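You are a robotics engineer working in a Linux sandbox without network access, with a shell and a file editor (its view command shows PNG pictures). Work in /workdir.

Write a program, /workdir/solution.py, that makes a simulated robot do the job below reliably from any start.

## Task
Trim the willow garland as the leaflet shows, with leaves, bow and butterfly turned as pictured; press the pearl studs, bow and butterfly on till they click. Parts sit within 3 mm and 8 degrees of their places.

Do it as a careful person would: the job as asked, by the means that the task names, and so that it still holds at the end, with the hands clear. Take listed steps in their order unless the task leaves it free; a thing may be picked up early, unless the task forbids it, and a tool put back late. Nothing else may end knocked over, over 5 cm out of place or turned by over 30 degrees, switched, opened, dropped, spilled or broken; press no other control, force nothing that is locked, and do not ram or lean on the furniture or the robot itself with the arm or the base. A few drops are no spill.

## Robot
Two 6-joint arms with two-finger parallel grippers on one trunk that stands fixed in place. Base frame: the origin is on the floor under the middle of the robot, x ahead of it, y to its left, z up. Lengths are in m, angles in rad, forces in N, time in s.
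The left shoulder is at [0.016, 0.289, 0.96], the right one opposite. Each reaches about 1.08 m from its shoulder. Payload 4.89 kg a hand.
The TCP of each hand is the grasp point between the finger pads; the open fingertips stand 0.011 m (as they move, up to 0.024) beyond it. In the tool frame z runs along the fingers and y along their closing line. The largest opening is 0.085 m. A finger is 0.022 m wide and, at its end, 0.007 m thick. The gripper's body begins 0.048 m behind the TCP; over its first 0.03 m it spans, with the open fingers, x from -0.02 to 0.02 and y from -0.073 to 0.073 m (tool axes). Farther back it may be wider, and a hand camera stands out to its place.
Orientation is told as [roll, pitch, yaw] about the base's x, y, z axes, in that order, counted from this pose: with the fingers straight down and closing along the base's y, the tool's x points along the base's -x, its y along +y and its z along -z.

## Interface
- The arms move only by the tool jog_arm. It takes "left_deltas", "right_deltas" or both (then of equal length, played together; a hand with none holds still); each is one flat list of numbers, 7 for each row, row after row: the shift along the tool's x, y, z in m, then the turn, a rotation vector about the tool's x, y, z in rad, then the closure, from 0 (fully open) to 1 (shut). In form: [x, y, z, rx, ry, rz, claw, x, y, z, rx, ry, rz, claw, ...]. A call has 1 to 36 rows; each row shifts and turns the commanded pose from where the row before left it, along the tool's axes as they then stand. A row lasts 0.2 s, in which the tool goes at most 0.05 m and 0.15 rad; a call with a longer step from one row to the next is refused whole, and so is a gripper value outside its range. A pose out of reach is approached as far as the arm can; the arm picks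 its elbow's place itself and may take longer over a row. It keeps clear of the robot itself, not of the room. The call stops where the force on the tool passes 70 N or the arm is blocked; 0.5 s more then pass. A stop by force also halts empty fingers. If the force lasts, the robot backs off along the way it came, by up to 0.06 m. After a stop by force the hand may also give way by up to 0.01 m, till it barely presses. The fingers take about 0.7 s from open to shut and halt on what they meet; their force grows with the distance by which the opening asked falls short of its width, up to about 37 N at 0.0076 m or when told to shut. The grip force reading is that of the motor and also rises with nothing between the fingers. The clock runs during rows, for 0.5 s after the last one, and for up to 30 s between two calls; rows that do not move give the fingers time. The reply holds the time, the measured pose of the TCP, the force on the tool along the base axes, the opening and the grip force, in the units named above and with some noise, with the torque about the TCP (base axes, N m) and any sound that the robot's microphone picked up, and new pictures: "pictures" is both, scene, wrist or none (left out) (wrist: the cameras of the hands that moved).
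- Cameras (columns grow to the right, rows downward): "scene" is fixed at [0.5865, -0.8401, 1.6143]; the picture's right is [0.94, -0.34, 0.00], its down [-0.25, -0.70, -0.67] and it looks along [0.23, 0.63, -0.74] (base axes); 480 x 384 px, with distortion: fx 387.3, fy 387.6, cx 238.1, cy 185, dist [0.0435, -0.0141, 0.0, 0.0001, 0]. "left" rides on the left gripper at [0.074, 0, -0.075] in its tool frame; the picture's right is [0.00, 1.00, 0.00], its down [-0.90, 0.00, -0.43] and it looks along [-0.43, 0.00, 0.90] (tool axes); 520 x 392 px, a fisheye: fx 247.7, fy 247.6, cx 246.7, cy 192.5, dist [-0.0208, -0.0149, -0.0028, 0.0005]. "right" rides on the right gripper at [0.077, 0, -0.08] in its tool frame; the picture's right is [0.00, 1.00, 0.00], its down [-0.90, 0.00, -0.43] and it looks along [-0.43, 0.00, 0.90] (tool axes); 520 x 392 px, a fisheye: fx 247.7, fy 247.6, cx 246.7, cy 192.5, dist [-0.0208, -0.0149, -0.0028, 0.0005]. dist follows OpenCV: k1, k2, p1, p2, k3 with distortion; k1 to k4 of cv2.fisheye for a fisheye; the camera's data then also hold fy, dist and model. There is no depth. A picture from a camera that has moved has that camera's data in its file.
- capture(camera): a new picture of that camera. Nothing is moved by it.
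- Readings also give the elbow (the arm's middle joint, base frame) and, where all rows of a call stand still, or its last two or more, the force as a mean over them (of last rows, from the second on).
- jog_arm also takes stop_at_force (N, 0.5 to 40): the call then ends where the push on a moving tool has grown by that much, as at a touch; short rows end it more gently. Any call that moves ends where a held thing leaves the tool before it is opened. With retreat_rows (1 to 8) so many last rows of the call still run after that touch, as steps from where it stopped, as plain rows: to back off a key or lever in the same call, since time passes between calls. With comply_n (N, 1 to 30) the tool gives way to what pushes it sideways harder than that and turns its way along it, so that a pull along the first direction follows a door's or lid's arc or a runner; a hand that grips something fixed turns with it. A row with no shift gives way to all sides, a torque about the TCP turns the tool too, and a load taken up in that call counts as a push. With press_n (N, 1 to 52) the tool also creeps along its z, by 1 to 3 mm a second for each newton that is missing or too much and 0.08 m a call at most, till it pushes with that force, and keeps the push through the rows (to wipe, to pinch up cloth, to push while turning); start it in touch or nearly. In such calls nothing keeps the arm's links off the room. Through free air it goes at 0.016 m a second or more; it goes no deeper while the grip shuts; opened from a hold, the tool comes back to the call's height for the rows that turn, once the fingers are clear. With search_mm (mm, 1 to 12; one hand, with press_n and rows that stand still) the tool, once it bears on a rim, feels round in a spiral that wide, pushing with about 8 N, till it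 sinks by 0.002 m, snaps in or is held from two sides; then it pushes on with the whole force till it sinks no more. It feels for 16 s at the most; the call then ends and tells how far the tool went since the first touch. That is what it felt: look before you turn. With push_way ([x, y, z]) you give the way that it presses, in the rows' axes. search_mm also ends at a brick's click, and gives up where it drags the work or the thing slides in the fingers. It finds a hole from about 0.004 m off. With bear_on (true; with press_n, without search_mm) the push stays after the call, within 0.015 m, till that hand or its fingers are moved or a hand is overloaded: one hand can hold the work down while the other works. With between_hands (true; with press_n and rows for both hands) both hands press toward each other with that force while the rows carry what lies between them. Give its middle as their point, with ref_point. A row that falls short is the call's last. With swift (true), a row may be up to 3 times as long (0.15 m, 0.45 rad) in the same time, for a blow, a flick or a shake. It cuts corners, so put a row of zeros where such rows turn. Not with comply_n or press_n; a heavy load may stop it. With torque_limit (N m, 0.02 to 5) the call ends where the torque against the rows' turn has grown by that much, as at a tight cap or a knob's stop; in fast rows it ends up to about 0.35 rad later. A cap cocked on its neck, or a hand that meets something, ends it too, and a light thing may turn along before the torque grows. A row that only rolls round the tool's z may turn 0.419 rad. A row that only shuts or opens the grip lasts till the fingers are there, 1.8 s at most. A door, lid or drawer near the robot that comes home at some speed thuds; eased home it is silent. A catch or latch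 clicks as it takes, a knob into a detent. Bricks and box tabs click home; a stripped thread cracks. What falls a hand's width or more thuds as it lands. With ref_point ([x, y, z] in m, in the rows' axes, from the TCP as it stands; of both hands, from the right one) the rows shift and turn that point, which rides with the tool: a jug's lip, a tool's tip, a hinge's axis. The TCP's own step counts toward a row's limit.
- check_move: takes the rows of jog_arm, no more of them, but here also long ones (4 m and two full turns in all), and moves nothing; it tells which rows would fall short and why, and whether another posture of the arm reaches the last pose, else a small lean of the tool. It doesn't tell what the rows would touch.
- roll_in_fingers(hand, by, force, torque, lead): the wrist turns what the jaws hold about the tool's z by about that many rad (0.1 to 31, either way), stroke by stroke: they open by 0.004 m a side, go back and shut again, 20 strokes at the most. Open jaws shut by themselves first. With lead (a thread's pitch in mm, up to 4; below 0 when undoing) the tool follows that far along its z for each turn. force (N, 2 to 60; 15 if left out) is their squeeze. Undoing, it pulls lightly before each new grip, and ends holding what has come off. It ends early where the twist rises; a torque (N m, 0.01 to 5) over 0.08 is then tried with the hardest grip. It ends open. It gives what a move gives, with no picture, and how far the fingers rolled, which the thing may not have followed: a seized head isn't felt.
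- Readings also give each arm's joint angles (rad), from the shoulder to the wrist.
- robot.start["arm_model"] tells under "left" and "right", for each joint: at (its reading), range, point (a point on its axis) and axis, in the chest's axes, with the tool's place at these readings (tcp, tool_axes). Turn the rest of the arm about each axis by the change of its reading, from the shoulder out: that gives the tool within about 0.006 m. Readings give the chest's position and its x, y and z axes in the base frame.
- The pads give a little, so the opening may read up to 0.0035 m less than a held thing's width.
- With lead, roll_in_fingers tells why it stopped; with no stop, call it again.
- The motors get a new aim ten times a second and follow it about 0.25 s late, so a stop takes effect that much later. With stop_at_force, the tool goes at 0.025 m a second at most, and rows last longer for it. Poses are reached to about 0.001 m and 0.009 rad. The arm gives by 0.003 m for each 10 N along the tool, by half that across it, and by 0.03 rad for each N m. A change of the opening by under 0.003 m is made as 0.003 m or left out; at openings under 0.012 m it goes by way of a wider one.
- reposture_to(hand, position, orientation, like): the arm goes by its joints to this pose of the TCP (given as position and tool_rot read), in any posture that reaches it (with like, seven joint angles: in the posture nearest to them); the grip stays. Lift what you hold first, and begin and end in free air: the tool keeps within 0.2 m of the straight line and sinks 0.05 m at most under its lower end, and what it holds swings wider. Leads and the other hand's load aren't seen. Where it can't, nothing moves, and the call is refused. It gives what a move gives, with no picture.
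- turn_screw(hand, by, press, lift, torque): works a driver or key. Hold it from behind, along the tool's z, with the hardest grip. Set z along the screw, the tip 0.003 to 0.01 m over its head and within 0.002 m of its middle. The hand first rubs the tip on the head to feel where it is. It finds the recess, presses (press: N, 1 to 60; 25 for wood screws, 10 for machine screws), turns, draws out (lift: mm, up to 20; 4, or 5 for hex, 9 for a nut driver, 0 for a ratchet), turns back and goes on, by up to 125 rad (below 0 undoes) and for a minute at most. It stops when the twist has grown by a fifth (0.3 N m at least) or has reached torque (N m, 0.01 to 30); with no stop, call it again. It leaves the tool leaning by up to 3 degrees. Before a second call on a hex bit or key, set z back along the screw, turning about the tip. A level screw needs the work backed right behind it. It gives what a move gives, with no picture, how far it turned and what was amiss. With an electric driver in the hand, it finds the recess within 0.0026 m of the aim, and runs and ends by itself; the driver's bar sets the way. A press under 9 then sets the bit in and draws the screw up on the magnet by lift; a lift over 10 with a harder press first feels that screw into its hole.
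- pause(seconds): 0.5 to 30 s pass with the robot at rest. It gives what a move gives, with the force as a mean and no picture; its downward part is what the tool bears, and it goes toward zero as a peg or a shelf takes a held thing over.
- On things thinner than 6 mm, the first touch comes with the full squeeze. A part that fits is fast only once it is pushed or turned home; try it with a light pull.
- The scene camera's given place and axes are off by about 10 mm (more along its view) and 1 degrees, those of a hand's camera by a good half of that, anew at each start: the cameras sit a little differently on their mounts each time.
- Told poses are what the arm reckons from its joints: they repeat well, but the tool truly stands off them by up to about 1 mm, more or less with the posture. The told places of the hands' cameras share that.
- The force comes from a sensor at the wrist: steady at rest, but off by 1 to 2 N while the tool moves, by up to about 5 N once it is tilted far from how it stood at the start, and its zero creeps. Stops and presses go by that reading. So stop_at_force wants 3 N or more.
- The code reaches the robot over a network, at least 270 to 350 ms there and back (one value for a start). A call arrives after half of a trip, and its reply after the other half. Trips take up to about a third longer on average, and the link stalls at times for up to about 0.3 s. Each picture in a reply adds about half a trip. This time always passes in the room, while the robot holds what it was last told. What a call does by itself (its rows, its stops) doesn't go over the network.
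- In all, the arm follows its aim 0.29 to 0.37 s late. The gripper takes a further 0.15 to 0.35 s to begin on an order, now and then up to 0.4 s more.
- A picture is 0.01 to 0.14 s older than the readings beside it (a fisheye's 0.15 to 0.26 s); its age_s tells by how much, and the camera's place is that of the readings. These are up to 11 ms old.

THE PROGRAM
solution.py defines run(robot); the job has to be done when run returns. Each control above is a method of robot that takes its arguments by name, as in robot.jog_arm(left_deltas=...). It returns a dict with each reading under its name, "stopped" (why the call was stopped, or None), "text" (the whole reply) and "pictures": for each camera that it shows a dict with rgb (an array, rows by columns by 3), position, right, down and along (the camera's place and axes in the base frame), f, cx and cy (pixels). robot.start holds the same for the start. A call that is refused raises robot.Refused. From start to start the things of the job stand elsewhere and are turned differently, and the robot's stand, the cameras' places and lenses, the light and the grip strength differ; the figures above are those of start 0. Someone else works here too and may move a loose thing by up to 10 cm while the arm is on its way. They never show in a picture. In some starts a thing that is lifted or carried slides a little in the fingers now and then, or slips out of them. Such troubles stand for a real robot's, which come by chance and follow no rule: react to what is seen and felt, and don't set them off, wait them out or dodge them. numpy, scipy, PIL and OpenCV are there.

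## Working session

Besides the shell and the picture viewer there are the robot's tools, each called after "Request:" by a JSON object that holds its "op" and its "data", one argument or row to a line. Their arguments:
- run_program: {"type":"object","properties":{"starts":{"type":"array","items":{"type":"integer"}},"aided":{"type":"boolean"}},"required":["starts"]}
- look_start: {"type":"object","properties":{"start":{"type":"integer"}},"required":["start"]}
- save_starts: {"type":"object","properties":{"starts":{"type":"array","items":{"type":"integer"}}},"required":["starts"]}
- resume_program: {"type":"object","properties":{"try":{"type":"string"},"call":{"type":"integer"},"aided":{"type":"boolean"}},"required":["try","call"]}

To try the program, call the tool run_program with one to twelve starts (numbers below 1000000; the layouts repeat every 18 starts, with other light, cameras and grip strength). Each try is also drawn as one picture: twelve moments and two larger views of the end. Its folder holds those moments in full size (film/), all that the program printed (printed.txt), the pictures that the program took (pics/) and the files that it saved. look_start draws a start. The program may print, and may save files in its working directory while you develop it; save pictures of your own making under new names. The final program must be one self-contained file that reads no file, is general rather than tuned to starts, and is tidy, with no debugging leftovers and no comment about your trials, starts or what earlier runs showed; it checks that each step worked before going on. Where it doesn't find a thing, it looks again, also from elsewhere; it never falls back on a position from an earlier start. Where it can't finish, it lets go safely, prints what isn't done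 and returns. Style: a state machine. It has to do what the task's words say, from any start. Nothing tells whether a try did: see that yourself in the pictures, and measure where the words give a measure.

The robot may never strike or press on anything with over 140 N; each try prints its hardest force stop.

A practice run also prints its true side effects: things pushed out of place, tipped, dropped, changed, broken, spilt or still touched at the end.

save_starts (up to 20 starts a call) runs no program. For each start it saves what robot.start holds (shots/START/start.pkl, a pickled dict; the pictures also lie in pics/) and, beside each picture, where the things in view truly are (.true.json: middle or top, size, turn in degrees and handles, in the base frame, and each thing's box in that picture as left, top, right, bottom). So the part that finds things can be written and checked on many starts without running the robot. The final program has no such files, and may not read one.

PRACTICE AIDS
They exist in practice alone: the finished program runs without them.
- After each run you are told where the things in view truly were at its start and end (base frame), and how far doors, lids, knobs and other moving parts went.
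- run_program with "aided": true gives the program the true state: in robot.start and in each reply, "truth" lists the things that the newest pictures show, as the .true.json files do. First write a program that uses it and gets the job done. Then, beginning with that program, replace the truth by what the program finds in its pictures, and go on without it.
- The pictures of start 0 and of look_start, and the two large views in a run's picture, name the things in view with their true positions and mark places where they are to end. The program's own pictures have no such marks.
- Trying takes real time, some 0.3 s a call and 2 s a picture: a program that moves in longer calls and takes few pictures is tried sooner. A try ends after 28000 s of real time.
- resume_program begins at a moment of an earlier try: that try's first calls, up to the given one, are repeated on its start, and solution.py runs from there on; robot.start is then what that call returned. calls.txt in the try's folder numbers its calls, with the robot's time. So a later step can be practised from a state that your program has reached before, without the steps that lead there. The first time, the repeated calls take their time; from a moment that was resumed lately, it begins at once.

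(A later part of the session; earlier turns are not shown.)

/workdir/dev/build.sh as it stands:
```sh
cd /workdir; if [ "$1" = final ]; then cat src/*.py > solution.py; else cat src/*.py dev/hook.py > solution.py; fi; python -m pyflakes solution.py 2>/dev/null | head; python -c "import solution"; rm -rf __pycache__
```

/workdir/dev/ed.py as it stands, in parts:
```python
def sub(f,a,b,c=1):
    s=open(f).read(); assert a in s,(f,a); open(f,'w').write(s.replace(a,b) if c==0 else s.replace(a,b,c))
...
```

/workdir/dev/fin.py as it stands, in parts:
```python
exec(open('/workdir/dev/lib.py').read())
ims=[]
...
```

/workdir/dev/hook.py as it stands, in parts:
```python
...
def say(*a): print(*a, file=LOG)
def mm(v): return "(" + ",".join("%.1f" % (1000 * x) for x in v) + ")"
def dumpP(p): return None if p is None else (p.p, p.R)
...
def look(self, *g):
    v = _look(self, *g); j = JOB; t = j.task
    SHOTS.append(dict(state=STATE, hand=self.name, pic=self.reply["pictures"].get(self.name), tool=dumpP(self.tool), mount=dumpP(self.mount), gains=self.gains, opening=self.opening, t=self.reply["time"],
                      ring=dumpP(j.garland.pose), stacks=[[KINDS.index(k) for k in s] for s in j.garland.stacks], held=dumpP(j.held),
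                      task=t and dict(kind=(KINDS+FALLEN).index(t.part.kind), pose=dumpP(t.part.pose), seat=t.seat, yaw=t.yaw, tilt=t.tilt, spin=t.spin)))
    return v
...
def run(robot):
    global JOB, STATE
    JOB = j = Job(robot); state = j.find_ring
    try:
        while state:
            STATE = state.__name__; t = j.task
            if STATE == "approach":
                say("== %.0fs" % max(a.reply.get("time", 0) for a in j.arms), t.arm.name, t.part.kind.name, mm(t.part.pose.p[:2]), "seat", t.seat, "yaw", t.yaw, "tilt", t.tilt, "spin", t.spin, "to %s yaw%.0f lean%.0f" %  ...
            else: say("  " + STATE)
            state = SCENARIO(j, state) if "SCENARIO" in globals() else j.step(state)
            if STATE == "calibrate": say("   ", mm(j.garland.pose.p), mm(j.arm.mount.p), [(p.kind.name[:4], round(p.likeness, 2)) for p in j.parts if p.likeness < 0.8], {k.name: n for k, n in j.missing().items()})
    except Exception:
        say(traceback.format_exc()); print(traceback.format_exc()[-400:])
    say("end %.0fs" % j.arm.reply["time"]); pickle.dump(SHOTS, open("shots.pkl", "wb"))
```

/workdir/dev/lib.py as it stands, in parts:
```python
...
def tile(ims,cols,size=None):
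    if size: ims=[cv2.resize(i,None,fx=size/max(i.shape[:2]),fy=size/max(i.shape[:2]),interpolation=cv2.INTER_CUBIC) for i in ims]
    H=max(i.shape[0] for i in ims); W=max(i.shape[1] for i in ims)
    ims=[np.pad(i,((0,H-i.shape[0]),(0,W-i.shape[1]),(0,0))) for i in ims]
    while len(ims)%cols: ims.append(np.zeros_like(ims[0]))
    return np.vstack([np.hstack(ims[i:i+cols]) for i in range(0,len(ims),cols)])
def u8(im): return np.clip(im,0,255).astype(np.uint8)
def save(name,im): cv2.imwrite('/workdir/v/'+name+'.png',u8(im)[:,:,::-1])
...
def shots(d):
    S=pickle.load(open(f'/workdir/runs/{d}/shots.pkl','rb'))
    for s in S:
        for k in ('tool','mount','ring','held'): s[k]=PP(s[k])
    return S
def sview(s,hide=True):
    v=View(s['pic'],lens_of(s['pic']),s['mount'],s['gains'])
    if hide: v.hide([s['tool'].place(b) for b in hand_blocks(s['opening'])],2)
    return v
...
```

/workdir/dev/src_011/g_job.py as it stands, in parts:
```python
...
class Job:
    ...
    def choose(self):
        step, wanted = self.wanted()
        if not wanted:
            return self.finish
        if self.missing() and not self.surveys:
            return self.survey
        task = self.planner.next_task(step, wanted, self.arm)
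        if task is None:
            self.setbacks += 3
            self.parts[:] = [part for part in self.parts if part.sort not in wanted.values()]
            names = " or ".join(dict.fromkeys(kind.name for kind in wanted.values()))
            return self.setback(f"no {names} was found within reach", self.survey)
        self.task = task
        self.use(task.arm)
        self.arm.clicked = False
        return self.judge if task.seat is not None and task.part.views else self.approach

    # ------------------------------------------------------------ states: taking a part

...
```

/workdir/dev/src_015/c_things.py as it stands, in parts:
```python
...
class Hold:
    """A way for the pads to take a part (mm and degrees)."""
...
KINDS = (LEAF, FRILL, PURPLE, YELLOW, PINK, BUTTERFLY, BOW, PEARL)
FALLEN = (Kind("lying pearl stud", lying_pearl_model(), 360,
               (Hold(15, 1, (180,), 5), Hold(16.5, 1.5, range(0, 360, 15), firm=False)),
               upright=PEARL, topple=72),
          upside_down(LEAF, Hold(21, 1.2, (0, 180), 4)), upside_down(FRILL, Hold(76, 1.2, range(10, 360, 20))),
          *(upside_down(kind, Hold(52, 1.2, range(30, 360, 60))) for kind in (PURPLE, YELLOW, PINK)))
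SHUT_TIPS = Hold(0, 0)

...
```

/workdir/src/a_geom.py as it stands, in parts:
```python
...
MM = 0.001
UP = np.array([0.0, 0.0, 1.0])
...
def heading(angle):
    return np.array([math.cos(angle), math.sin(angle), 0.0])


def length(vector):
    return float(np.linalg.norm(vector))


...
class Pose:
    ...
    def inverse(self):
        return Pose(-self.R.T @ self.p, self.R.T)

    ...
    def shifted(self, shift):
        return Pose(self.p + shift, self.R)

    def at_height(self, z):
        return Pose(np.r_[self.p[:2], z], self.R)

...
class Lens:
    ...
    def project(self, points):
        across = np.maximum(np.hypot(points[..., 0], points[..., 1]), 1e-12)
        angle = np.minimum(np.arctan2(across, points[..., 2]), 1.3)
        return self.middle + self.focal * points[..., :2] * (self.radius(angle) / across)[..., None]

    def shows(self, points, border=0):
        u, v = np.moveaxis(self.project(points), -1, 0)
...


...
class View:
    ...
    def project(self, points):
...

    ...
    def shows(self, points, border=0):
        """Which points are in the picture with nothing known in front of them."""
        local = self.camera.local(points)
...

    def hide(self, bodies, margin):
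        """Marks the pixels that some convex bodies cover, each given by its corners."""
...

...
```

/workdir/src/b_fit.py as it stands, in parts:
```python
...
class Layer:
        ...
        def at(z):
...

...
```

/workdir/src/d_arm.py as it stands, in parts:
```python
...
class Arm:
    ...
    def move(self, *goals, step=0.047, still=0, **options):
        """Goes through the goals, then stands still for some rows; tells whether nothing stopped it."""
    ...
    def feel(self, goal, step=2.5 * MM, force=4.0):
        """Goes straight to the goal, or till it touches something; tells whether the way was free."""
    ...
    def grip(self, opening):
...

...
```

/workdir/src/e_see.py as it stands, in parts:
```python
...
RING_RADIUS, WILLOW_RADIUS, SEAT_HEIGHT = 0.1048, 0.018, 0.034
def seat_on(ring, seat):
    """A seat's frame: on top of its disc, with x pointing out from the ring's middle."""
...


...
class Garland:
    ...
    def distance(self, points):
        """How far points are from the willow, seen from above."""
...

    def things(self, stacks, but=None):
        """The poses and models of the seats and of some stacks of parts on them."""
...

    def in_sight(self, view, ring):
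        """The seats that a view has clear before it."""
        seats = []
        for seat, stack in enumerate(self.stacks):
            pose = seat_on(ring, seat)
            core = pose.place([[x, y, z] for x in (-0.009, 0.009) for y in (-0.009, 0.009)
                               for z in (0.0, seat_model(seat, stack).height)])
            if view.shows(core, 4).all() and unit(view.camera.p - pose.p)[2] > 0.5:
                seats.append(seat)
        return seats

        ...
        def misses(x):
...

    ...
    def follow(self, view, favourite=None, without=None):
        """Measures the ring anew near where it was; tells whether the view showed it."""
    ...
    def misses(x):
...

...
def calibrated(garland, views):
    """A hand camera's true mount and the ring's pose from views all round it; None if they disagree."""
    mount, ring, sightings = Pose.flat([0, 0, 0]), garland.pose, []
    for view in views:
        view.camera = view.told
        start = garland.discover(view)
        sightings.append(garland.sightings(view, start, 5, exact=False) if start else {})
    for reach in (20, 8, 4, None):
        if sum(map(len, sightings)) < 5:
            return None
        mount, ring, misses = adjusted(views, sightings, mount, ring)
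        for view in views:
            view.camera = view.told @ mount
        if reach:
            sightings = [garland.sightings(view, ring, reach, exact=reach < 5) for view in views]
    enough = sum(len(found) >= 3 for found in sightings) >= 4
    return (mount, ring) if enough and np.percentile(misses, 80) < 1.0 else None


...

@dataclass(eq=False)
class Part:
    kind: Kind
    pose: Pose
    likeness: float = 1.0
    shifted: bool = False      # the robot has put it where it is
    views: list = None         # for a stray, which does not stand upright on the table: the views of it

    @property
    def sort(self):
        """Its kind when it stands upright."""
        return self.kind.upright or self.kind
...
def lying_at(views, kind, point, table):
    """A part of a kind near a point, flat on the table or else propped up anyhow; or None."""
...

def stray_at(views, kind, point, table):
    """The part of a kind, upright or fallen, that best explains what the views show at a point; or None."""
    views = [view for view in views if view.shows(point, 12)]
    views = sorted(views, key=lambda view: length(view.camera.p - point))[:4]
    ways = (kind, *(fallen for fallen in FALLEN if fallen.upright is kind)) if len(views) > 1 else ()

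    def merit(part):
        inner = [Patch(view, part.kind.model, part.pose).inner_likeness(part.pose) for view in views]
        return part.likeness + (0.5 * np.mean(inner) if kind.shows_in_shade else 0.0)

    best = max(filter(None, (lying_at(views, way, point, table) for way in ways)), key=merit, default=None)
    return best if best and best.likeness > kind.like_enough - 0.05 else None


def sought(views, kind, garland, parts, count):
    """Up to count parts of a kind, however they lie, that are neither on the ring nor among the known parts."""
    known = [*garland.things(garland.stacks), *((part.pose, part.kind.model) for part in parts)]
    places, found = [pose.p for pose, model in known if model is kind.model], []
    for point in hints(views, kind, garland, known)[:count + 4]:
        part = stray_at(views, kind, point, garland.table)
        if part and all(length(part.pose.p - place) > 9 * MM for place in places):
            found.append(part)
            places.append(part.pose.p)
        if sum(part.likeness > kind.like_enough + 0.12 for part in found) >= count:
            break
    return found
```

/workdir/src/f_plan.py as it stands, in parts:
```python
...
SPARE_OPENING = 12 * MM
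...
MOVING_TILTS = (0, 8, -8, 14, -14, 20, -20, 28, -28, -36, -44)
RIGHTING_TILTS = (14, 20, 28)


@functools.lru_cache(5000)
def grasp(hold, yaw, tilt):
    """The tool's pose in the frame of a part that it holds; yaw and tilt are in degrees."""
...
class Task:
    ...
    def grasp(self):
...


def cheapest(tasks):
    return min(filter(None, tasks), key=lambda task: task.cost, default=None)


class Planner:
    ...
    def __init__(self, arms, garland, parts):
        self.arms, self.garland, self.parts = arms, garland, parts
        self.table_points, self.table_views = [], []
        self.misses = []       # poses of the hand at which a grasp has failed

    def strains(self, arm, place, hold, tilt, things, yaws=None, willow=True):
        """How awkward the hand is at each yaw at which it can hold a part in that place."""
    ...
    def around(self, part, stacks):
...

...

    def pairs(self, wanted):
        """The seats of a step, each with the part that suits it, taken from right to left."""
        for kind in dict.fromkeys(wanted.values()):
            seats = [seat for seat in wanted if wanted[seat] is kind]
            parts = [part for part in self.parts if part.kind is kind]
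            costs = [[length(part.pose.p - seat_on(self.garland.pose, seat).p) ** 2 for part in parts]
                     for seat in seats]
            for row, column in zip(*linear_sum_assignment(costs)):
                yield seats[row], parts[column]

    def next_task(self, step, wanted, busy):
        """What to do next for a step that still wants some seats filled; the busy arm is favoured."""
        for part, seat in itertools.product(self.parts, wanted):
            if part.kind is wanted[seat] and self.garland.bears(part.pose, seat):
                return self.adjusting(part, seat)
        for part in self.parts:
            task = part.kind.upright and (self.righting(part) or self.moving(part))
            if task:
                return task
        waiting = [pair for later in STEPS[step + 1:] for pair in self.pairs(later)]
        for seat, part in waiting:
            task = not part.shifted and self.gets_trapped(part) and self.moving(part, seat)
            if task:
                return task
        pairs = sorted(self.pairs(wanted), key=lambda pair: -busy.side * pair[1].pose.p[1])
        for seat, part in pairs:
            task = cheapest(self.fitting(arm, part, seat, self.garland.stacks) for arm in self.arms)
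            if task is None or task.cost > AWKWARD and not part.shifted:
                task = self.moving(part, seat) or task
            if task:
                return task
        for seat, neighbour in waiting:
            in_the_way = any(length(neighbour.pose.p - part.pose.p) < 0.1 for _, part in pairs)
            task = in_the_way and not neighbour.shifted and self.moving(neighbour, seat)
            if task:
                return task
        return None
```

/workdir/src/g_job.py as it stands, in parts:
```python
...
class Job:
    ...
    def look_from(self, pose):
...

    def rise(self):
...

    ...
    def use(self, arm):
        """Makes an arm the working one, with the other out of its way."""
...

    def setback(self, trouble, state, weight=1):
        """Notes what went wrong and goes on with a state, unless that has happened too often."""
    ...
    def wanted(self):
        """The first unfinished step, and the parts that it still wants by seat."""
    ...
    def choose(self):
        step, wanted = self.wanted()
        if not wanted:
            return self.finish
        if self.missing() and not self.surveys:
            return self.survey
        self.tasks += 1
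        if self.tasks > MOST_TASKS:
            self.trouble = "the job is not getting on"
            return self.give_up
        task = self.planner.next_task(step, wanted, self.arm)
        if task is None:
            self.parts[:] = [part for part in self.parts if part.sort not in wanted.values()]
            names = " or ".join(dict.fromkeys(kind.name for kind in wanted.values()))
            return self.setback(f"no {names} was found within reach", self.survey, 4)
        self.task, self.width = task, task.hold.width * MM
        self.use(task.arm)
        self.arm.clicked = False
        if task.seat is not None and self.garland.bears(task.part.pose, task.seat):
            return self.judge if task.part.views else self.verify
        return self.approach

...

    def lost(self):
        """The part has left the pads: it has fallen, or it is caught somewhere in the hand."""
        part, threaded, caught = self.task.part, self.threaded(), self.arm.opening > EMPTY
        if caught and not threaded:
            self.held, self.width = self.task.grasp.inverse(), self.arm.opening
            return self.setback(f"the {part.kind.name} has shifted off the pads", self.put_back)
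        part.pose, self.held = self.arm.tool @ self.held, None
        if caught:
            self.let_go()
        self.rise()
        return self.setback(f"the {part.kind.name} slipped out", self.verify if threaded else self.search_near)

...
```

```bash
cd /workdir; sed -n 60,230p src/a_geom.py; python - <<'E'
exec(open('/workdir/dev/lib.py').read())
S=shots('017_start72')
P=np.array([0.802,0.036,0.749]); ims=[]
for i in list(range(143,153))+list(range(157,191)):
    v=sview(S[i])
    if v.shows(P,14):
        u,w=np.round(v.project(P)).astype(int); im=cv2.resize(u8(v.rgb[max(w-30,0):w+30,max(u-30,0):u+30]),None,fx=3,fy=3,interpolation=cv2.INTER_CUBIC).copy()
        cv2.putText(im,str(i),(3,15),0,0.5,(255,0,0),1); ims.append(im)
save('a',tile(ims,8))
E
```

```text
    def flat(p, yaw=0.0):
        return Pose(np.array(p, float), turn(UP * yaw))

    def __matmul__(self, other):
        return Pose(self.p + self.R @ other.p, self.R @ other.R)

    def inverse(self):
        return Pose(-self.R.T @ self.p, self.R.T)

    def place(self, points):
        return np.asarray(points, float) @ self.R.T + self.p

    def local(self, points):
        return (np.asarray(points, float) - self.p) @ self.R

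    def shifted(self, shift):
        return Pose(self.p + shift, self.R)

    def at_height(self, z):
        return Pose(np.r_[self.p[:2], z], self.R)

    def moved(self, twist):
        """Shifted by twist[:3] and turned about its own origin by twist[3:]."""
        return Pose(self.p + twist[:3], turn(twist[3:]) @ self.R)

    def twist_to(self, other):
        return np.r_[other.p - self.p, turn_vector(other.R @ self.R.T)]

    @property
    def yaw(self):
        return math.atan2(self.R[1, 0] - self.R[0, 1], self.R[0, 0] + self.R[1, 1])

    @property
    def lean(self):
        return math.acos(min(1.0, max(-1.0, self.R[2, 2])))


# ---------------------------------------------------------------- cameras

class Lens:
    """Maps between pixels and rays in a camera's own axes."""

    def __init__(self, picture):
        self.focal = np.array([picture["f"], picture.get("fy", picture["f"])], float)
        self.middle = np.array([picture["cx"], picture["cy"]], float)
        self.fisheye = picture.get("model") == "fisheye"
        self.dist = np.r_[picture.get("dist", []), np.zeros(5)]
        self.height, self.width = picture["rgb"].shape[:2]
        self.widest = 1.08 if self.fisheye else 0.9
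        grid = np.dstack(np.meshgrid(np.arange(self.width), np.arange(self.height)))
        self.rays = self.ray(grid).astype(np.float32)
        self.usable = self.rays[..., 2] > math.cos(self.widest)

    def radius(self, angle):
        k = self.dist
        if self.fisheye:
            s = angle * angle
            return angle * (1 + s * (k[0] + s * (k[1] + s * (k[2] + s * k[3]))))
        s = np.tan(angle) ** 2
        return np.tan(angle) * (1 + s * (k[0] + s * (k[1] + s * k[4])))

    def ray(self, pixels):
        offset = (pixels - self.middle) / self.focal
        radius = np.maximum(np.linalg.norm(offset, axis=-1, keepdims=True), 1e-9)
        angles = np.linspace(0.0, 1.3, 1000)
        angle = np.interp(radius, self.radius(angles), angles)
        return np.concatenate([offset * np.sin(angle) / radius, np.cos(angle)], axis=-1)

    def project(self, points):
        across = np.maximum(np.hypot(points[..., 0], points[..., 1]), 1e-12)
        angle = np.minimum(np.arctan2(across, points[..., 2]), 1.3)
        return self.middle + self.focal * points[..., :2] * (self.radius(angle) / across)[..., None]

    def shows(self, points, border=0):
        u, v = np.moveaxis(self.project(points), -1, 0)
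        return ((unit(points)[..., 2] > math.cos(self.widest - border / self.focal[0]))
                & (u > border) & (u < self.width - 1 - border)
                & (v > border) & (v < self.height - 1 - border))


def white_balance(rgb):
    """The gains that take out the colour cast which a picture's greys show."""
    pixels = np.asarray(rgb, np.float32)[::4, ::4, :3].reshape(-1, 3)
    low, high = pixels.min(axis=1), pixels.max(axis=1)
    greys = pixels[(high - low < 0.22 * high) & (low > 50) & (high < 245)]
    cast = np.median(greys / greys[:, 1:2], axis=0) if len(greys) > 200 else np.ones(3)
    return (np.array([0.99, 1.0, 1.03]) / cast).astype(np.float32)


class View:
    """A picture with its camera's place; mount corrects the place that the robot tells."""

    def __init__(self, picture, lens, mount=None, gains=1.0):
        self.rgb = np.asarray(picture["rgb"], np.float32)[..., :3] * gains
        self.lens = lens
        axes = np.array([picture["right"], picture["down"], picture["along"]], float).T
        self.told = Pose(np.array(picture["position"], float), Rotation.from_matrix(axes).as_matrix())
        self.camera = self.told @ mount if mount else self.told
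        self.hidden = ~lens.usable
        self.tints = {}

    def project(self, points):
        return self.lens.project(self.camera.local(points))

    def meet(self, pixels, height):
        """Where the pixels' rays meet a level plane."""
        rays = self.lens.ray(np.asarray(pixels, float)) @ self.camera.R.T
        return self.camera.p + rays * (height - self.camera.p[2]) / np.minimum(rays[..., 2:], -1e-3)

    def shows(self, points, border=0):
        """Which points are in the picture with nothing known in front of them."""
        local = self.camera.local(points)
        u, v = np.moveaxis(np.round(self.lens.project(local)).astype(int), -1, 0)
        return self.lens.shows(local, border) & ~self.hidden[v % self.lens.height, u % self.lens.width]

    def hide(self, bodies, margin):
        """Marks the pixels that some convex bodies cover, each given by its corners."""
        mask = np.zeros(self.hidden.shape, np.uint8)
        for corners in bodies:
            cv2.fillConvexPoly(mask, cv2.convexHull(np.round(self.project(corners)).astype(np.int32)), 1)
        self.hidden = self.hidden | (cv2.dilate(mask, np.ones((2 * margin + 1,) * 2, np.uint8)) > 0)

    def tinted(self, tint):
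        if tint not in self.tints:
            self.tints[tint] = tint(self.rgb)
        return self.tints[tint]


def hue_tint(hue, spread, least):
    """A function that tells from 0 to 1 how far each pixel has a hue (degrees) and a least saturation."""
    def tint(rgb):
        h, s, v = cv2.split(cv2.cvtColor(rgb, cv2.COLOR_RGB2HSV))
        return (np.clip(3 - 3 * np.abs(wrap(h - hue, 360)) / spread, 0, 1)
                * np.clip((s - least) / 0.1, 0, 1) * np.clip((v - 20) / 20, 0, 1))
    return tint


def paleness(rgb):
    """From 0 where a pixel is coloured or dark to 1 where it is white or light grey."""
    _, s, v = cv2.split(cv2.cvtColor(rgb, cv2.COLOR_RGB2HSV))
    return np.clip((0.24 - s) / 0.1, 0, 1) * np.clip((v - 70) / 40, 0, 1)


def lightness(rgb):
    return 120 * np.log(rgb.min(axis=2) / 40 + 1)


def white_knobs(rgb):
    """How far each pixel is pale and lighter than the ground; long light strips count as ground."""
    level, slant = cv2.GaussianBlur(lightness(rgb), (0, 0), 0.8), np.eye(37, dtype=np.uint8)
    lines = (np.ones((1, 51), np.uint8), np.ones((51, 1), np.uint8), slant, slant[::-1].copy())
    ground = np.max([cv2.morphologyEx(level, cv2.MORPH_OPEN, line) for line in lines], axis=0)
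    return np.tanh((level - ground) / 10) * paleness(rgb)


def eyelets(rgb):
    """How far each pixel is a small dark spot in something pale."""
    kernel = cv2.getStructuringElement(cv2.MORPH_ELLIPSE, (11, 11))
    depth = cv2.morphologyEx(lightness(rgb), cv2.MORPH_BLACKHAT, kernel)
    return 3 * np.tanh(depth / 35) * cv2.morphologyEx(paleness(rgb), cv2.MORPH_CLOSE, kernel)


def whiteness(rgb):
    return 1.5 * (rgb.min(axis=2) / 255) ** 3


def true_colour(rgb):
    return rgb
```

View /workdir/v/a.png

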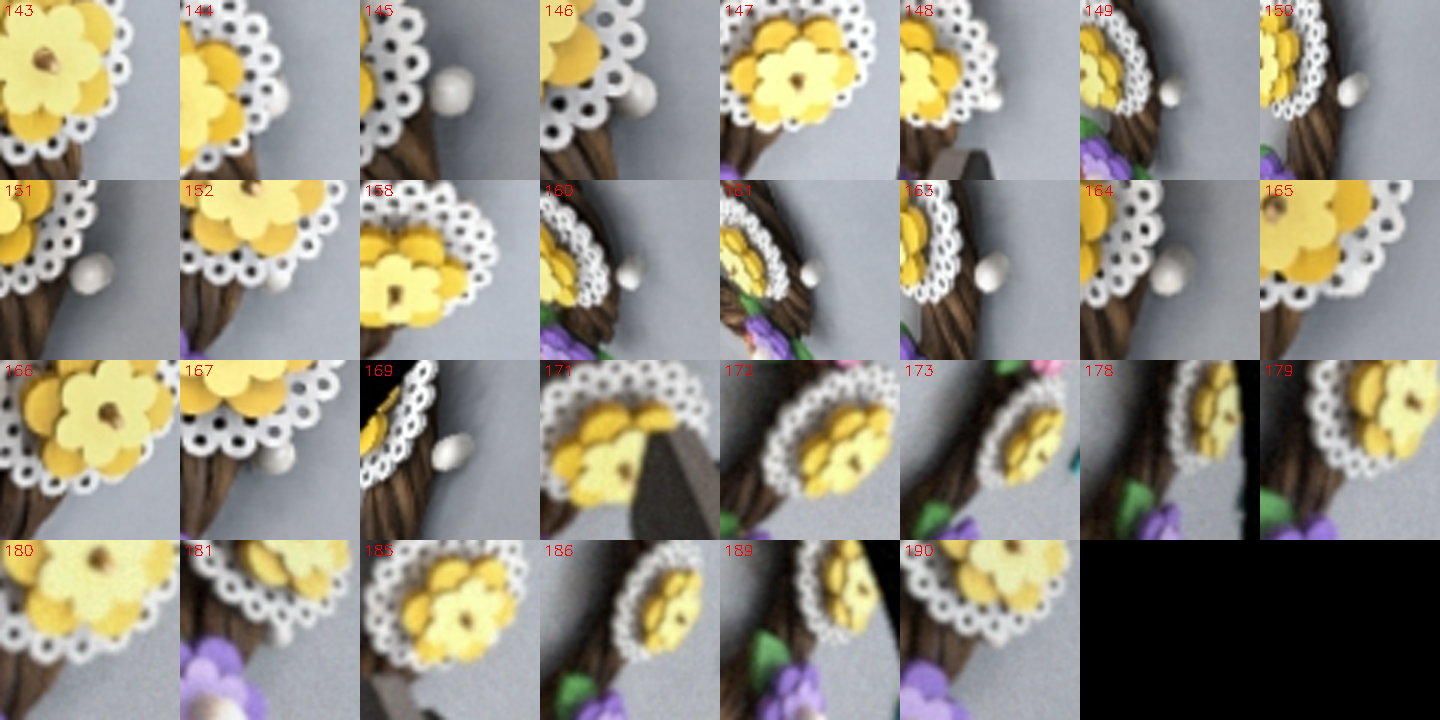

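```bash
cd /workdir; cp -r src dev/src_017; sed -n 1,294p src/b_fit.py | sed -n 60,294p; python dev/t23.py 017_start72 143-146 147-152 157-170 129-132 017_start68 101-104
```

```text
    low: float
    high: float
    top: str
    side: str = None

    @property
    def radius(self):
        return self.outline.radius if isinstance(self.outline, Outline) else self.outline

    def corners(self):
        """The corners (m) of a convex body that encloses it closely."""
        rim = self.radius * np.array([heading(k * math.pi / 8)[:2] for k in range(16)])
        if isinstance(self.outline, Outline):
            inside = np.argwhere(self.outline.table < Outline.STEP)[:, ::-1] * Outline.STEP - Outline.HALF
            rim = inside[np.argmax(inside @ rim.T, axis=0)]
        return MM * np.array([[x, y, z] for z in (self.low, self.high) for x, y in rim])

    def gap(self, x, y):
        return self.outline(x, y) if isinstance(self.outline, Outline) else np.hypot(x, y) - self.outline

    def distances(self, eye, run_x, run_y):
        """How far each ray passes outside the whole prism, and outside its top face."""
        def at(z):
            return eye[0] + run_x * (z - eye[2]), eye[1] + run_y * (z - eye[2])

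        if isinstance(self.outline, Outline):
            count = 1 + math.ceil((self.high - self.low) / 1.3)
            cuts = [self.outline(*at(z)) for z in np.linspace(self.high, self.low, count).tolist()]
            return np.min(cuts, axis=0), cuts[0]
        closest = eye[2] - (eye[0] * run_x + eye[1] * run_y) / (run_x ** 2 + run_y ** 2 + 1e-9)
        return (np.hypot(*at(np.clip(closest, self.low, self.high))) - self.outline,
                np.hypot(*at(self.high)) - self.outline)


class Model:
    """A thing as a stack of layers, lowest first.

    colours gives each face's colour, the ground's first. The thing is sought in pictures by a tint,
    in which its faces have the given shades; a face with no shade is left out of the comparison.
    """

    def __init__(self, *layers, tint=true_colour, shades=None, **colours):
        self.layers, self.tint, self.colours, self.given_shades = layers, tint, colours, shades
        self.faces = list(colours)
        shades = colours if shades is None else {"ground": 0, **shades}
        self.shades = np.array([shades.get(face, 0) for face in self.faces], np.float32)
        self.telling = np.array([face in shades for face in self.faces], np.float32)
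        self.height = max(layer.high for layer in layers) * MM
        self.radius = max(layer.radius for layer in layers) * MM
        self.hull = MM * np.array([layer.radius * heading(k * math.pi / 8) + z * UP
                                   for layer in layers for z in (layer.low, layer.high) for k in range(16)])

    def upside_down(self):
        """The thing turned on its face; layers with no thickness count as holes right through it."""
        top = self.height / MM
        solids = [dataclasses.replace(layer, low=top - layer.high, high=top - layer.low)
                  for layer in reversed(self.layers) if layer.high > layer.low]
        holes = [dataclasses.replace(layer, low=top, high=top) for layer in self.layers if layer.high == layer.low]
        return Model(*solids, *holes, tint=self.tint, shades=self.given_shades, **self.colours)

    def footprint(self):
        """Points spread over its underside."""
        x, y = np.mgrid[-45:46:3, -45:46:3].astype(np.float32)
        inside = np.min([layer.gap(x, y) for layer in self.layers], axis=0) < 0
        return MM * np.dstack([x, y, 0 * x])[inside]

    def cover(self, camera, rays, focal):
        """For each face, the share of each pixel that it covers; camera is in the thing's frame."""
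        rays = rays @ camera.R.T.astype(np.float32)
        steep = np.copysign(np.maximum(np.abs(rays[..., 2]), 0.02), rays[..., 2])
        run_x, run_y = rays[..., 0] / steep, rays[..., 1] / steep
        eye = (camera.p / MM).tolist()
        pixel = 1.25 * length(eye) / focal
        shares = np.zeros((len(self.faces),) + rays.shape[:2], np.float32)
        shares[0] = 1.0
        for layer in self.layers:
            whole, top = (np.clip(0.5 - d / pixel, 0, 1) for d in layer.distances(eye, run_x, run_y))
            shares *= 1 - whole
            shares[self.faces.index(layer.top)] += top
            shares[self.faces.index(layer.side or layer.top)] += whole - top
        return shares


# ---------------------------------------------------------------- fitting a model to pictures

def blurred(image, sigma):
    return cv2.GaussianBlur(image, (0, 0), sigma, borderType=cv2.BORDER_REPLICATE)


def correlation(first, second):
    first, second = ((values - values.mean(axis=0)).ravel() for values in (first, second))
    return float(first @ second / (length(first) * length(second) + 1e-6))


class Patch:
    """The pixels round a thing in one view, compared with a drawing of its model."""

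    def __init__(self, view, model, pose, blur=0.0, margin=7):
        self.view, self.model = view, model
        corners = view.project(pose.place(model.hull))
        size = np.array([view.lens.width, view.lens.height])
        margin += 3 * blur
        u0, v0 = np.clip(corners.min(axis=0) - margin, 0, size - 8).astype(int)
        u1, v1 = np.clip(corners.max(axis=0) + margin, [u0 + 8, v0 + 8], size).astype(int)
        self.window = (slice(v0, v1), slice(u0, u1))
        self.rays = view.lens.rays[self.window]
        self.seen = (~view.hidden[self.window]).astype(np.float32)
        self.rgb = blurred(view.rgb[self.window], blur) if blur else view.rgb[self.window]
        self.softness = math.hypot(0.65, blur)
        self.reach = 3.0 + 2.0 * blur
        self.trust = self.seen

    def draw(self, pose):
        shares = self.model.cover(pose.inverse() @ self.view.camera, self.rays, float(self.view.lens.focal[0]))
        return np.array([blurred(share, self.softness) for share in shares])

    def paint(self, shares):
        """Each face's colour at each pixel, taken from where the face shows nearby."""
        colours = []
        for share in shares:
            weight = share ** 6 * self.trust
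            sums = np.dstack([self.rgb * weight[..., None], weight])
            sums = (blurred(sums, self.reach) + 0.01 * cv2.blur(sums, (31, 31))
                    + 0.002 * sums.mean(axis=(0, 1)))
            colours.append(sums[..., :3] / (sums[..., 3:] + 1e-12))
        colours = np.array(colours)
        for _ in range(2):
            miss = self.rgb - np.einsum("kvu,kvuc->vuc", shares, colours)
            for share, colour in zip(shares, colours):
                weight = share * self.trust
                sums = blurred(np.dstack([miss * weight[..., None], weight]), 1.5 * self.reach)
                colour += sums[..., :3] / (sums[..., 3:] + 0.01)
        return colours

    def equations(self, pose, twists):
        """The normal equations for a step along the twists."""
        shares = self.draw(pose)
        colours = self.paint(shares)
        miss = self.rgb - np.einsum("kvu,kvuc->vuc", shares, colours)
        slopes = np.array([np.einsum("kvu,kvuc->vuc", self.draw(pose.moved(twist)) - shares, colours)
                           for twist in twists]).reshape(len(twists), -1)
        edges = (shares.max(axis=0) < 0.95) * self.seen
        size = np.square(miss).sum(axis=2)
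        noise = max(float(np.median(size[edges > 0])) if edges.any() else 0.0, 12.0)
        self.trust = self.seen / (1 + size / (8 * noise))
        weighted = slopes * np.repeat(self.trust.ravel(), 3) / noise
        return weighted @ slopes.T, weighted @ miss.ravel()

    def sketch(self, pose):
        """The model's shades, and the pixels on it and just round it by which it is told."""
        shares = self.draw(pose)
        near = cv2.dilate(1 - shares[0], cv2.getStructuringElement(cv2.MORPH_ELLIPSE, (13, 13))) > 0.5
        telling = np.tensordot(shares, self.model.telling, (0, 0)) > 0.8
        return np.tensordot(shares, self.model.shades, (0, 0)), near & telling

    def likeness(self, pose):
        """The correlation of the picture's tint with the model's shades."""
        drawn, near = self.sketch(pose)
        near &= self.seen > 0
        if near.sum() < 30:
            return 0.0
        return correlation(drawn[near], self.view.tinted(self.model.tint)[self.window][near])

    def inner_likeness(self, pose):
        """The correlation of the picture's lightness with the model's, within its outline."""
        shares = self.draw(pose)
        inside = (shares[0] < 0.02) & (self.seen > 0)
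        if inside.sum() < 30:
            return 0.0
        drawn = np.tensordot(shares, np.array(list(self.model.colours.values()), np.float32), (0, 0))
        return correlation(drawn[inside].sum(axis=1), self.rgb[inside].sum(axis=1))

    def outline_share(self, pose):
        """The share of the model's outline along which the picture has an edge."""
        normal = np.array(np.gradient(self.draw(pose)[0])) * self.seen
        size = np.hypot(*normal)
        slope = np.array(np.gradient(np.log(self.rgb + 25), axis=(0, 1)))
        across = np.linalg.norm(np.einsum("dvu,dvuc->vuc", normal, slope), axis=2)
        return float((size * np.tanh(across / (0.15 * size + 1e-6))).sum() / (size.sum() + 1e-6))


SHIFT, TURN = 0.1 * MM, 0.004
AXES = np.diag([SHIFT] * 3 + [TURN] * 3)


def fit(views, model, pose, twists, slack=None, blurs=(2.0, 0.0)):
    """Moves pose along the twists till the model matches the views.

    slack tells for each twist, in multiples of it, how far the start pose may be off.
    Returns the pose and the last patches.
    """
    twists = np.array(twists)
    stiffness = np.diag(1 / np.square(np.full(len(twists), 100.0) if slack is None else np.array(slack, float)))
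    gone = np.zeros(len(twists))
    for blur in blurs:
        patches = [Patch(view, model, pose.moved(gone @ twists), blur) for view in views]
        for _ in range(10):
            terms = [patch.equations(pose.moved(gone @ twists), twists) for patch in patches]
            normal = 0.05 * sum(term[0] for term in terms) + stiffness
            step = np.linalg.solve(normal, 0.05 * sum(term[1] for term in terms) - stiffness @ gone)
            step *= min(1.3, (8 + 8 * blur) / max(np.abs(step).max(), 1e-9))
            gone += step
            if np.abs(step).max() < 0.15 + 0.4 * blur:
                break
    return pose.moved(gone @ twists), patches


def across_sight(view, point):
    """Two twists that shift a point across the camera's line of sight."""
    sight = unit(point - view.camera.p)
    first = unit(np.cross(sight, view.camera.R[:, 1]))
    return [np.r_[SHIFT * way, 0, 0, 0] for way in (first, np.cross(sight, first))]


def seek(view, model, pose, reach):
    """Slides a drawing of the thing up to reach pixels about; returns the best likeness and pose."""
    patch = Patch(view, model, pose)
    drawn, near = patch.sketch(pose)
    if near.sum() < 30:
        return 0.0, pose
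    rows, columns = patch.window
    padded = cv2.copyMakeBorder(view.tinted(model.tint), *[reach] * 4, cv2.BORDER_REPLICATE)
    field = padded[rows.start:rows.stop + 2 * reach, columns.start:columns.stop + 2 * reach]
    field, drawn, mask = np.atleast_3d(field), np.atleast_3d(drawn), np.atleast_3d(near).astype(np.float32)
    drawn = (drawn - drawn[near].mean(axis=0)) * mask
    product, spread = 0.0, 0.001 * mask.sum()
    for channel in range(drawn.shape[2]):
        seen = field[..., channel] - field[..., channel].mean()
        product += cv2.matchTemplate(seen, drawn[..., channel], cv2.TM_CCORR)
        spread += (cv2.matchTemplate(seen * seen, mask, cv2.TM_CCORR)
                   - cv2.matchTemplate(seen, mask, cv2.TM_CCORR) ** 2 / mask.sum())
    _, likeness, _, best = cv2.minMaxLoc(product / (np.sqrt(np.abs(spread)) * length(drawn) + 1e-6))
    return likeness, Pose(view.meet(view.project(pose.p) + best - reach, pose.p[2]), pose.R)
143-146 hints [[801.0, 37.0, 10.0], [791.0, -16.0, 46.0], [1010.0, -2.0, 18.0], [790.0, -197.0, 30.0], [769.0, 38.0, 42.0], [760.0, -23.0, 42.0]]
   46s
147-152 hints [[641.0, 156.0, 14.0], [803.0, 36.0, 10.0], [796.0, 48.0, 22.0], [801.0, 17.0, 34.0], [797.0, 24.0, 50.0], [811.0, -6.0, 14.0]]
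   pearl stud 0.98 [640.5 155.5] z0.0 lean0 yaw0 flat
   8s
157-170 hints [[802.0, 39.0, 14.0], [801.0, 17.0, 34.0], [813.0, -3.0, 22.0], [794.0, -17.0, 42.0], [808.0, 12.0, 26.0], [773.0, -27.0, 34.0]]
   53s
129-132 hints [[731.0, -228.0, 10.0], [1007.0, -255.0, 14.0], [788.0, -19.0, 42.0], [714.0, -39.0, 54.0], [710.0, -48.0, 54.0], [699.0, -47.0, 54.0]]
   pearl stud 0.76 [ 731.7 -227.7] z0.0 lean0 yaw0 flat
   lying pearl stud 0.97 [1005.7 -253.9] z0.0 lean0 yaw162 stray
   10s
101-104 hints [[799.0, 60.0, 38.0], [804.0, -152.0, 42.0], [757.0, 69.0, 38.0], [839.0, -119.0, 50.0], [785.0, -143.0, 42.0], [811.0, -89.0, 38.0]]
   48s
```

```bash
cd /workdir; ls runs/016_start1007 runs/016_start1007/film; head -c 600 runs/016_start1007/printed.txt; grep -n '\.views' src/*.py | cut -c1-150; cat dev/ed.py; cat dev/fin.py; cat dev/tr.py
```

```text
runs/016_start1007:
calls.txt
film
film.png
pics
printed.txt
shots.pkl
solution.py
trace.txt

runs/016_start1007/film:
00_0s.png
01_27s.png
02_92s.png
03_126s.png
04_190s.png
05_242s.png
06_319s.png
07_394s.png
08_490s.png
09_604s.png
10_784s.png
11_941s.png
Setback: the pearl stud slipped out
Setback: the pearl stud was not seen on its seat
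Setback: the lying pearl stud had to be set straight
The garland is trimmed.
src/e_see.py:392:            part, propped.views = propped, views
src/e_see.py:394:        part.views = views
src/f_plan.py:111:        if part.views and not pose:
src/g_job.py:109:        self.planner.table_points += [part.pose.p for part in fresh if part.likeness > 0.8 and not part.views]
src/g_job.py:226:            found.shifted = part.shifted and not found.views
src/g_job.py:248:            return self.judge if task.part.views else self.verify
src/g_job.py:258:        if part.views:
src/g_job.py:339:        if part.views:
src/g_job.py:426:        self.task.part.pose, self.task.part.views = self.goal(), None
def sub(f,a,b,c=1):
    s=open(f).read(); assert a in s,(f,a); open(f,'w').write(s.replace(a,b) if c==0 else s.replace(a,b,c))
def cut(f,a,b,new):
    s=open(f).read(); i=s.index(a); j=s.index(b,i+1) if b else len(s); open(f,'w').write(s[:i]+new+s[j:])
exec(open('/workdir/dev/lib.py').read())
ims=[]
for d in sys.argv[1:]:
    S=shots(d); o=[]
    for kind,seat in ((BUTTERFLY,0),(BOW,4)):
        i=[i for i,s in enumerate(S) if s['state']=='verify' and s['task']['kind']==KINDS.index(kind)][-1]
        v=sview(S[i]); g=sgarland(S[i]); g.follow(v,without=seat); P=seat_on(g.pose,seat)
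        f=measured([v],kind,P); t=P.twist_to(f.pose); o.append('%s %.1fmm %.1fdeg'%(kind.name,length(t[:2])*1e3,math.degrees(t[5])))
    s=[s for s in S if s['state']=='verify'][-1]; v=sview(s); P=sgarland(s).pose
    ims.append(rect(v,P.shifted(UP*0.015)@Pose.flat([0,0,0],-math.pi/2),0.16,0.001,False)); print(d,*o)
save('a',tile(ims,4))
import sys,re
for d in sys.argv[1:]:
    s=open(d+'/trace.txt').read()
    s=re.sub(r"\{'stop_at_force': [\d.]+\}","feel",s); s=re.sub(r"\{'press_n': (\d+), 'search_mm': \d+\}",r"SEARCH\1",s); s=re.sub(r"\{'press_n': (\d+)\}",r"press\1",s)
    s=re.sub(r"\.0([,\]])",r"\1",s); s=re.sub(r", ",",",s); s=s.replace('deg','°')
    s=re.sub(r"#\d+ ","",s); s=re.sub(r"w[\d.]+ F (\[.*?\]) *\n",r"\n",s)
    s=re.sub(r"\n +"," ",s)
    for a,b in (('descend','D'),('close','C'),('carry','K'),('thread','T'),('seat verify','V'),('verify','V'),(' choose',''),('ring True','R'),(' fit ',' '),('heard: ','')): s=s.replace(a,b)
    print(s)
```

```bash
cd /workdir; python - <<'E'
exec(open('dev/ed.py').read())
f='src/e_see.py'
sub(f,'''    def in_sight(self, view, ring):''','''    def room(self, part, shift=0.0):
        """How much room the ring and what is on it leave a part, seen from above, if the ring were shifted."""
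        point = part.pose.p - shift
        gaps = [length((point - pose.p)[:2]) - model.radius for pose, model in self.things(self.stacks)]
        return min(self.distance(point), *gaps) - part.kind.model.radius

    def hidden_in(self, view):
        """The view with the willow and all that is on it hidden, for looking at what lies lower."""
        section = WILLOW_RADIUS * np.array([[math.cos(k * math.pi / 4), 0, math.sin(k * math.pi / 4) - 1]
                                            for k in range(8)])
        bodies = [np.concatenate([seat_on(self.pose, end / 2).place(section) for end in (k, k + 1)])
                  for k in range(16)]
        bodies += [pose.place(layer.corners) for pose, model in self.things(self.stacks) for layer in model.layers]
        view = copy.copy(view)
        view.hide(bodies, 0)
        return view

    def in_sight(self, view, ring):''')
sub(f,'''def stray_at(views, kind, point, table):
    """The part of a kind, upright or fallen, that best explains what the views show at a point; or None."""
    views = [view for view in views if view.shows(point, 12)]
    views = sorted(views, key=lambda view: length(view.camera.p - point))[:4]
''','''def stray_at(views, kind, point, garland):
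    """The part of a kind, upright or fallen, that best explains what the views show at a point; or None."""
    if point[2] < garland.table + WILLOW_RADIUS and garland.distance(point) > 0:
        views = map(garland.hidden_in, views)
    views = [view for view in views if view.shows(point, 12)]
    views = sorted(views, key=lambda view: length(view.camera.p - point))[:4]
''')
sub(f,'''    best = max(filter(None, (lying_at(views, way, point, table) for way in ways)), key=merit, default=None)''',
'''    best = max(filter(None, (lying_at(views, way, point, garland.table) for way in ways)), key=merit, default=None)''')
sub(f,'stray_at(views, kind, point, garland.table)','stray_at(views, kind, point, garland)')

f='src/c_things.py'
sub(f,'SHUT_TIPS = Hold(0, 0)','SHUT_TIPS, WILLOW_HOLD = Hold(0, 0), Hold(40, -26, (90, 270))')

f='src/f_plan.py'
sub(f,'''RIGHTING_TILTS = (14, 20, 28)
''','''RIGHTING_TILTS = (14, 20, 28)
FARTHEST_SLIDE = 0.04          # of the ring from its place
''')
sub(f,'''def cheapest(tasks):''','''@dataclass
class Slide:
    """One arm takes hold of the willow and slides the ring off a part."""
    cost: float
    arm: Arm
    part: Part
    grasp: Pose                # in the ring's frame
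    shift: np.ndarray


def cheapest(tasks):''')
sub(f,'''        self.misses = []       # poses of the hand at which a grasp has failed
''','''        self.misses = []       # poses of the hand at which a grasp has failed
        self.slid = np.zeros(3)  # how far the robot has slid the ring
''')
sub(f,'''    def pairs(self, wanted):''','''    def freeing(self, part):
        """A way to slide the ring a little, if that leaves more room for the fingers round a part."""
        garland = self.garland

        def worth(shift):
            return garland.room(part, shift) + min(0.0, *(garland.room(other, shift) for other in self.parts))

        shifts = [share * FARTHEST_SLIDE * heading(k * math.pi / 12) - self.slid
                  for share in (0.0, 0.5, 1.0) for k in range(24)]
        shift = max((shift for shift in shifts if length(shift) < FARTHEST_SLIDE + MM), key=worth)
        if not garland.room(part) < min(0.025, garland.room(part, shift) - 0.01):
            return None
        loose, slides = self.around(None, ())[:len(self.parts)], []
        for arm, seat, tilt in itertools.product(self.arms, np.arange(16) / 2, (0, 14, -14)):
            place = seat_on(garland.pose, seat)
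            picks = self.strains(arm, place, WILLOW_HOLD, tilt, self.around(None, garland.stacks), willow=False)
            puts = self.strains(arm, place.shifted(shift), WILLOW_HOLD, tilt, loose, willow=False)
            slides += [Slide(picks[yaw] + puts[yaw], arm, part,
                             garland.pose.inverse() @ place @ grasp(WILLOW_HOLD, yaw, tilt), shift)
                       for yaw in picks if yaw in puts]
        return cheapest(slides)

    def pairs(self, wanted):''')
sub(f,'''        loose, slides = self.around(None, ())[:len(self.parts)], []
''','''        loose, slides = self.around(None, stacks=()), []
''')
sub(f,'''            if task:
                return task
        return None
''','''            if task:
                return task
        return next(filter(None, (self.freeing(part) for part in self.parts if part.sort in wanted.values())), None)
''',0) if False else None
s=open(f).read()
assert s.rstrip().endswith('return None')
s=s.rstrip()[:-len('return None')]+'return next(filter(None, (self.freeing(part) for part in self.parts if part.sort in wanted.values())), None)\n'
open(f,'w').write(s)

f='src/g_job.py'
sub(f,'''        self.task, self.width = task, task.hold.width * MM
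        self.use(task.arm)
        self.arm.clicked = False
''','''        self.task = task
        self.use(task.arm)
        if isinstance(task, Slide):
            return self.slide_ring
        self.width, self.arm.clicked = task.hold.width * MM, False
''')
sub(f,'''    def lost(self):''','''    def slide_ring(self):
        """Takes hold of the willow and slides the ring off a part that the fingers cannot get at."""
        arm, task, garland = self.arm, self.task, self.garland
        arm.asked = opening = WILLOW_HOLD.width * MM + SPARE_OPENING
        garland.follow(self.look_from((garland.pose @ task.grasp).at_height(self.travel_height)))
        pose = garland.pose @ task.grasp
        arm.move(pose.shifted(UP * 0.04))
        if arm.feel(pose, 4 * MM, 5.0):
            try:
                arm.grip(0.0)
                if arm.opening > WILLOW_RADIUS:
                    arm.feel(pose.shifted(task.shift), 4 * MM, 20.0)
            finally:
                arm.grip(opening)
            slid = (arm.tool.p - pose.p) * [1, 1, 0]
            garland.pose, self.planner.slid = garland.pose.shifted(slid), self.planner.slid + slid
        else:
            self.planner.misses.append(pose)
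        self.rise()
        return self.setback(f"the ring was in the way of the {task.part.kind.name}", self.search_near)

    def lost(self):''')
f='dev/hook.py'
sub(f,'task=t and dict(kind=(KINDS+FALLEN).index(t.part.kind), pose=dumpP(t.part.pose), seat=t.seat, yaw=t.yaw, tilt=t.tilt, spin=t.spin)))',
 'task=t and dict(kind=(KINDS+FALLEN).index(t.part.kind), pose=dumpP(t.part.pose), **{k: getattr(t, k, None) for k in ("seat", "yaw", "tilt", "spin")})))')
sub(f,'''            else: say("  " + STATE)''','''            elif STATE == "slide_ring": say("== SLIDE", t.arm.name, t.part.kind.name, mm(t.part.pose.p[:2]), "hold", mm(t.grasp.p), "shift", mm(t.shift[:2]), "cost %.1f" % t.cost, "room %.0f" % (1000 * j.garland.room(t.part)))
            else: say("  " + STATE)''')
E
tail -5 src/f_plan.py; grep -n 'self.parts' src/f_plan.py | head -20
python dev/t23.py 017_start72 143-146 157-170 129-132 017_start68 125-128 143-156 017_start63 57-60 85-98 017_start56 95-98 111-116 43-46; cat dev/t17.py | head -40
```

```text
            in_the_way = any(length(neighbour.pose.p - part.pose.p) < 0.1 for _, part in pairs)
            task = in_the_way and not neighbour.shifted and self.moving(neighbour, seat)
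            if task:
                return task
        return next(filter(None, (self.freeing(part) for part in self.parts if part.sort in wanted.values())), None)
86:        self.arms, self.garland, self.parts = arms, garland, parts
114:        others = [(other.pose, other.kind.model) for other in self.parts if other is not part]
205:        others, spots = [other for other in self.parts if other is not part], []
243:            return garland.room(part, shift) + min(0.0, *(garland.room(other, shift) for other in self.parts))
264:            parts = [part for part in self.parts if part.kind is kind]
272:        for part, seat in itertools.product(self.parts, wanted):
275:        for part in self.parts:
296:        return next(filter(None, (self.freeing(part) for part in self.parts if part.sort in wanted.values())), None)
143-146 hints [[801.0, 37.0, 10.0], [791.0, -16.0, 46.0], [1010.0, -2.0, 18.0], [790.0, -197.0, 30.0], [769.0, 38.0, 42.0], [760.0, -23.0, 42.0]]
   pearl stud 0.96 [802.6  46.8] z7.4 lean47 yaw3 stray
   7s
157-170 hints [[802.0, 39.0, 14.0], [801.0, 17.0, 34.0], [813.0, -3.0, 22.0], [794.0, -17.0, 42.0], [808.0, 12.0, 26.0], [773.0, -27.0, 34.0]]
   pearl stud 0.90 [802.4  36.7] z0.0 lean0 yaw0 flat
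   15s
129-132 hints [[731.0, -228.0, 10.0], [1007.0, -255.0, 14.0], [788.0, -19.0, 42.0], [714.0, -39.0, 54.0], [710.0, -48.0, 54.0], [699.0, -47.0, 54.0]]
   lying pearl stud 0.89 [ 733.2 -220.4] z2.5 lean44 yaw-3 stray
   10s
125-128 hints [[759.0, 223.0, 14.0], [682.0, 57.0, 14.0], [773.0, 61.0, 42.0], [835.0, -99.0, 34.0], [815.0, 66.0, 42.0], [766.0, 67.0, 38.0]]
   pearl stud 0.97 [758.7 221.9] z0.0 lean0 yaw0 flat
   9s
143-156 hints [[681.0, 57.0, 14.0], [977.0, 221.0, 10.0], [822.0, 103.0, 38.0], [827.0, 95.0, 34.0], [781.0, 58.0, 38.0], [794.0, -89.0, 54.0]]
   pearl stud 0.96 [688.1  51. ] z1.9 lean37 yaw0 stray
   16s
57-60 hints [[907.0, 61.0, 14.0]]
   purple flower 0.92 [905.9  60.8] z10.5 lean27 yaw7 stray
   16s
85-98 hints [[961.0, -579.0, 6.0], [912.0, 65.0, 6.0]]
   purple flower 0.91 [909.8  66.2] z0.0 lean0 yaw7 flat
   28s
95-98 hints [[840.0, 11.0, 26.0]]
   pink flower 0.75 [838.6  13.1] z21.8 lean56 yaw49 stray
   20s
111-116 hints [[837.0, 10.0, 26.0], [1016.0, -709.0, 6.0]]
   23s
43-46 hints [[785.0, -179.0, 26.0]]
   leaf pair 0.94 [ 784.9 -182.2] z21.0 lean30 yaw96 stray
   28s
exec(open('/workdir/dev/lib.py').read())
cal={**pickle.load(open('dev/cal_1.pkl','rb')),**pickle.load(open('dev/cal_7.pkl','rb'))}
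for n in map(int,sys.argv[1:]):
    V=[v for v in loadrun(f'runs/007_start{n}',cal) if v.tag=='survey']; t0=time.time()
    g=Garland(); g.pose=Pose(*cal[n,'right'][2:])
    f=f'dev/parts_{n}.pkl'
    if not os.path.exists(f):
        P=standing(V,KINDS,g); pickle.dump([(KINDS.index(p.kind),p.pose.p,p.pose.R,p.likeness) for p in P],open(f,'wb'))
    P=[Part(KINDS[k],Pose(p,R),l) for k,p,R,l in pickle.load(open(f,'rb'))]
    need=collections.Counter(k for s in STEPS for k in s.values())
    print(n,'found',[sum(p.kind is k for p in P) for k in KINDS],'%.0fs'%(time.time()-t0)); t0=time.time()
    P=[p for k in KINDS for p in [q for q in P if q.kind is k][:need[k]]]
    class R: start=pickle.load(open(f'/workdir/shots/{n}/start.pkl','rb'))
    arms=[Arm(R,h) for h in ('right','left')]; pl=Planner(arms,g,P); pl.table_views=V
    pl.table_points=[p.pose.p for p in P]+[seat_on(g.pose,s).p for s in range(8)]; busy=arms[1]; o=[]
    for it in range(40):
        step=next((i for i in range(5) if any(len(g.stacks[s])<len(stacks_after(i)[s]) for s in range(8))),None)
        if step is None: break
        wanted={s:k for s,k in STEPS[step].items() if g.stacks[s]!=stacks_after(step)[s]}
        t=pl.next_task(step,wanted,busy)
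        if t is None: o.append('STUCK %s'%{s:k.name for s,k in wanted.items()}); break
        busy=t.arm
        if t.seat is None:
            o.append('[%s %s t%d %.2f,%.2f>%.2f,%.2f]'%(t.arm.name[0],t.part.kind.name[:4],t.tilt,*t.part.pose.p[:2],*t.place.p[:2])); t.part.shifted=True; t.part.pose=t.place
        else:
            o.append('%s%d%s'%(t.arm.name[0],t.seat,'t%d'%t.tilt if t.tilt else '')+('(%.1f)'%t.cost if t.cost>1.5 else '')); P.remove(t.part); g.stacks[t.seat]+=(t.part.kind,)
    print('  ',*o,'%.0fs'%(time.time()-t0))
```

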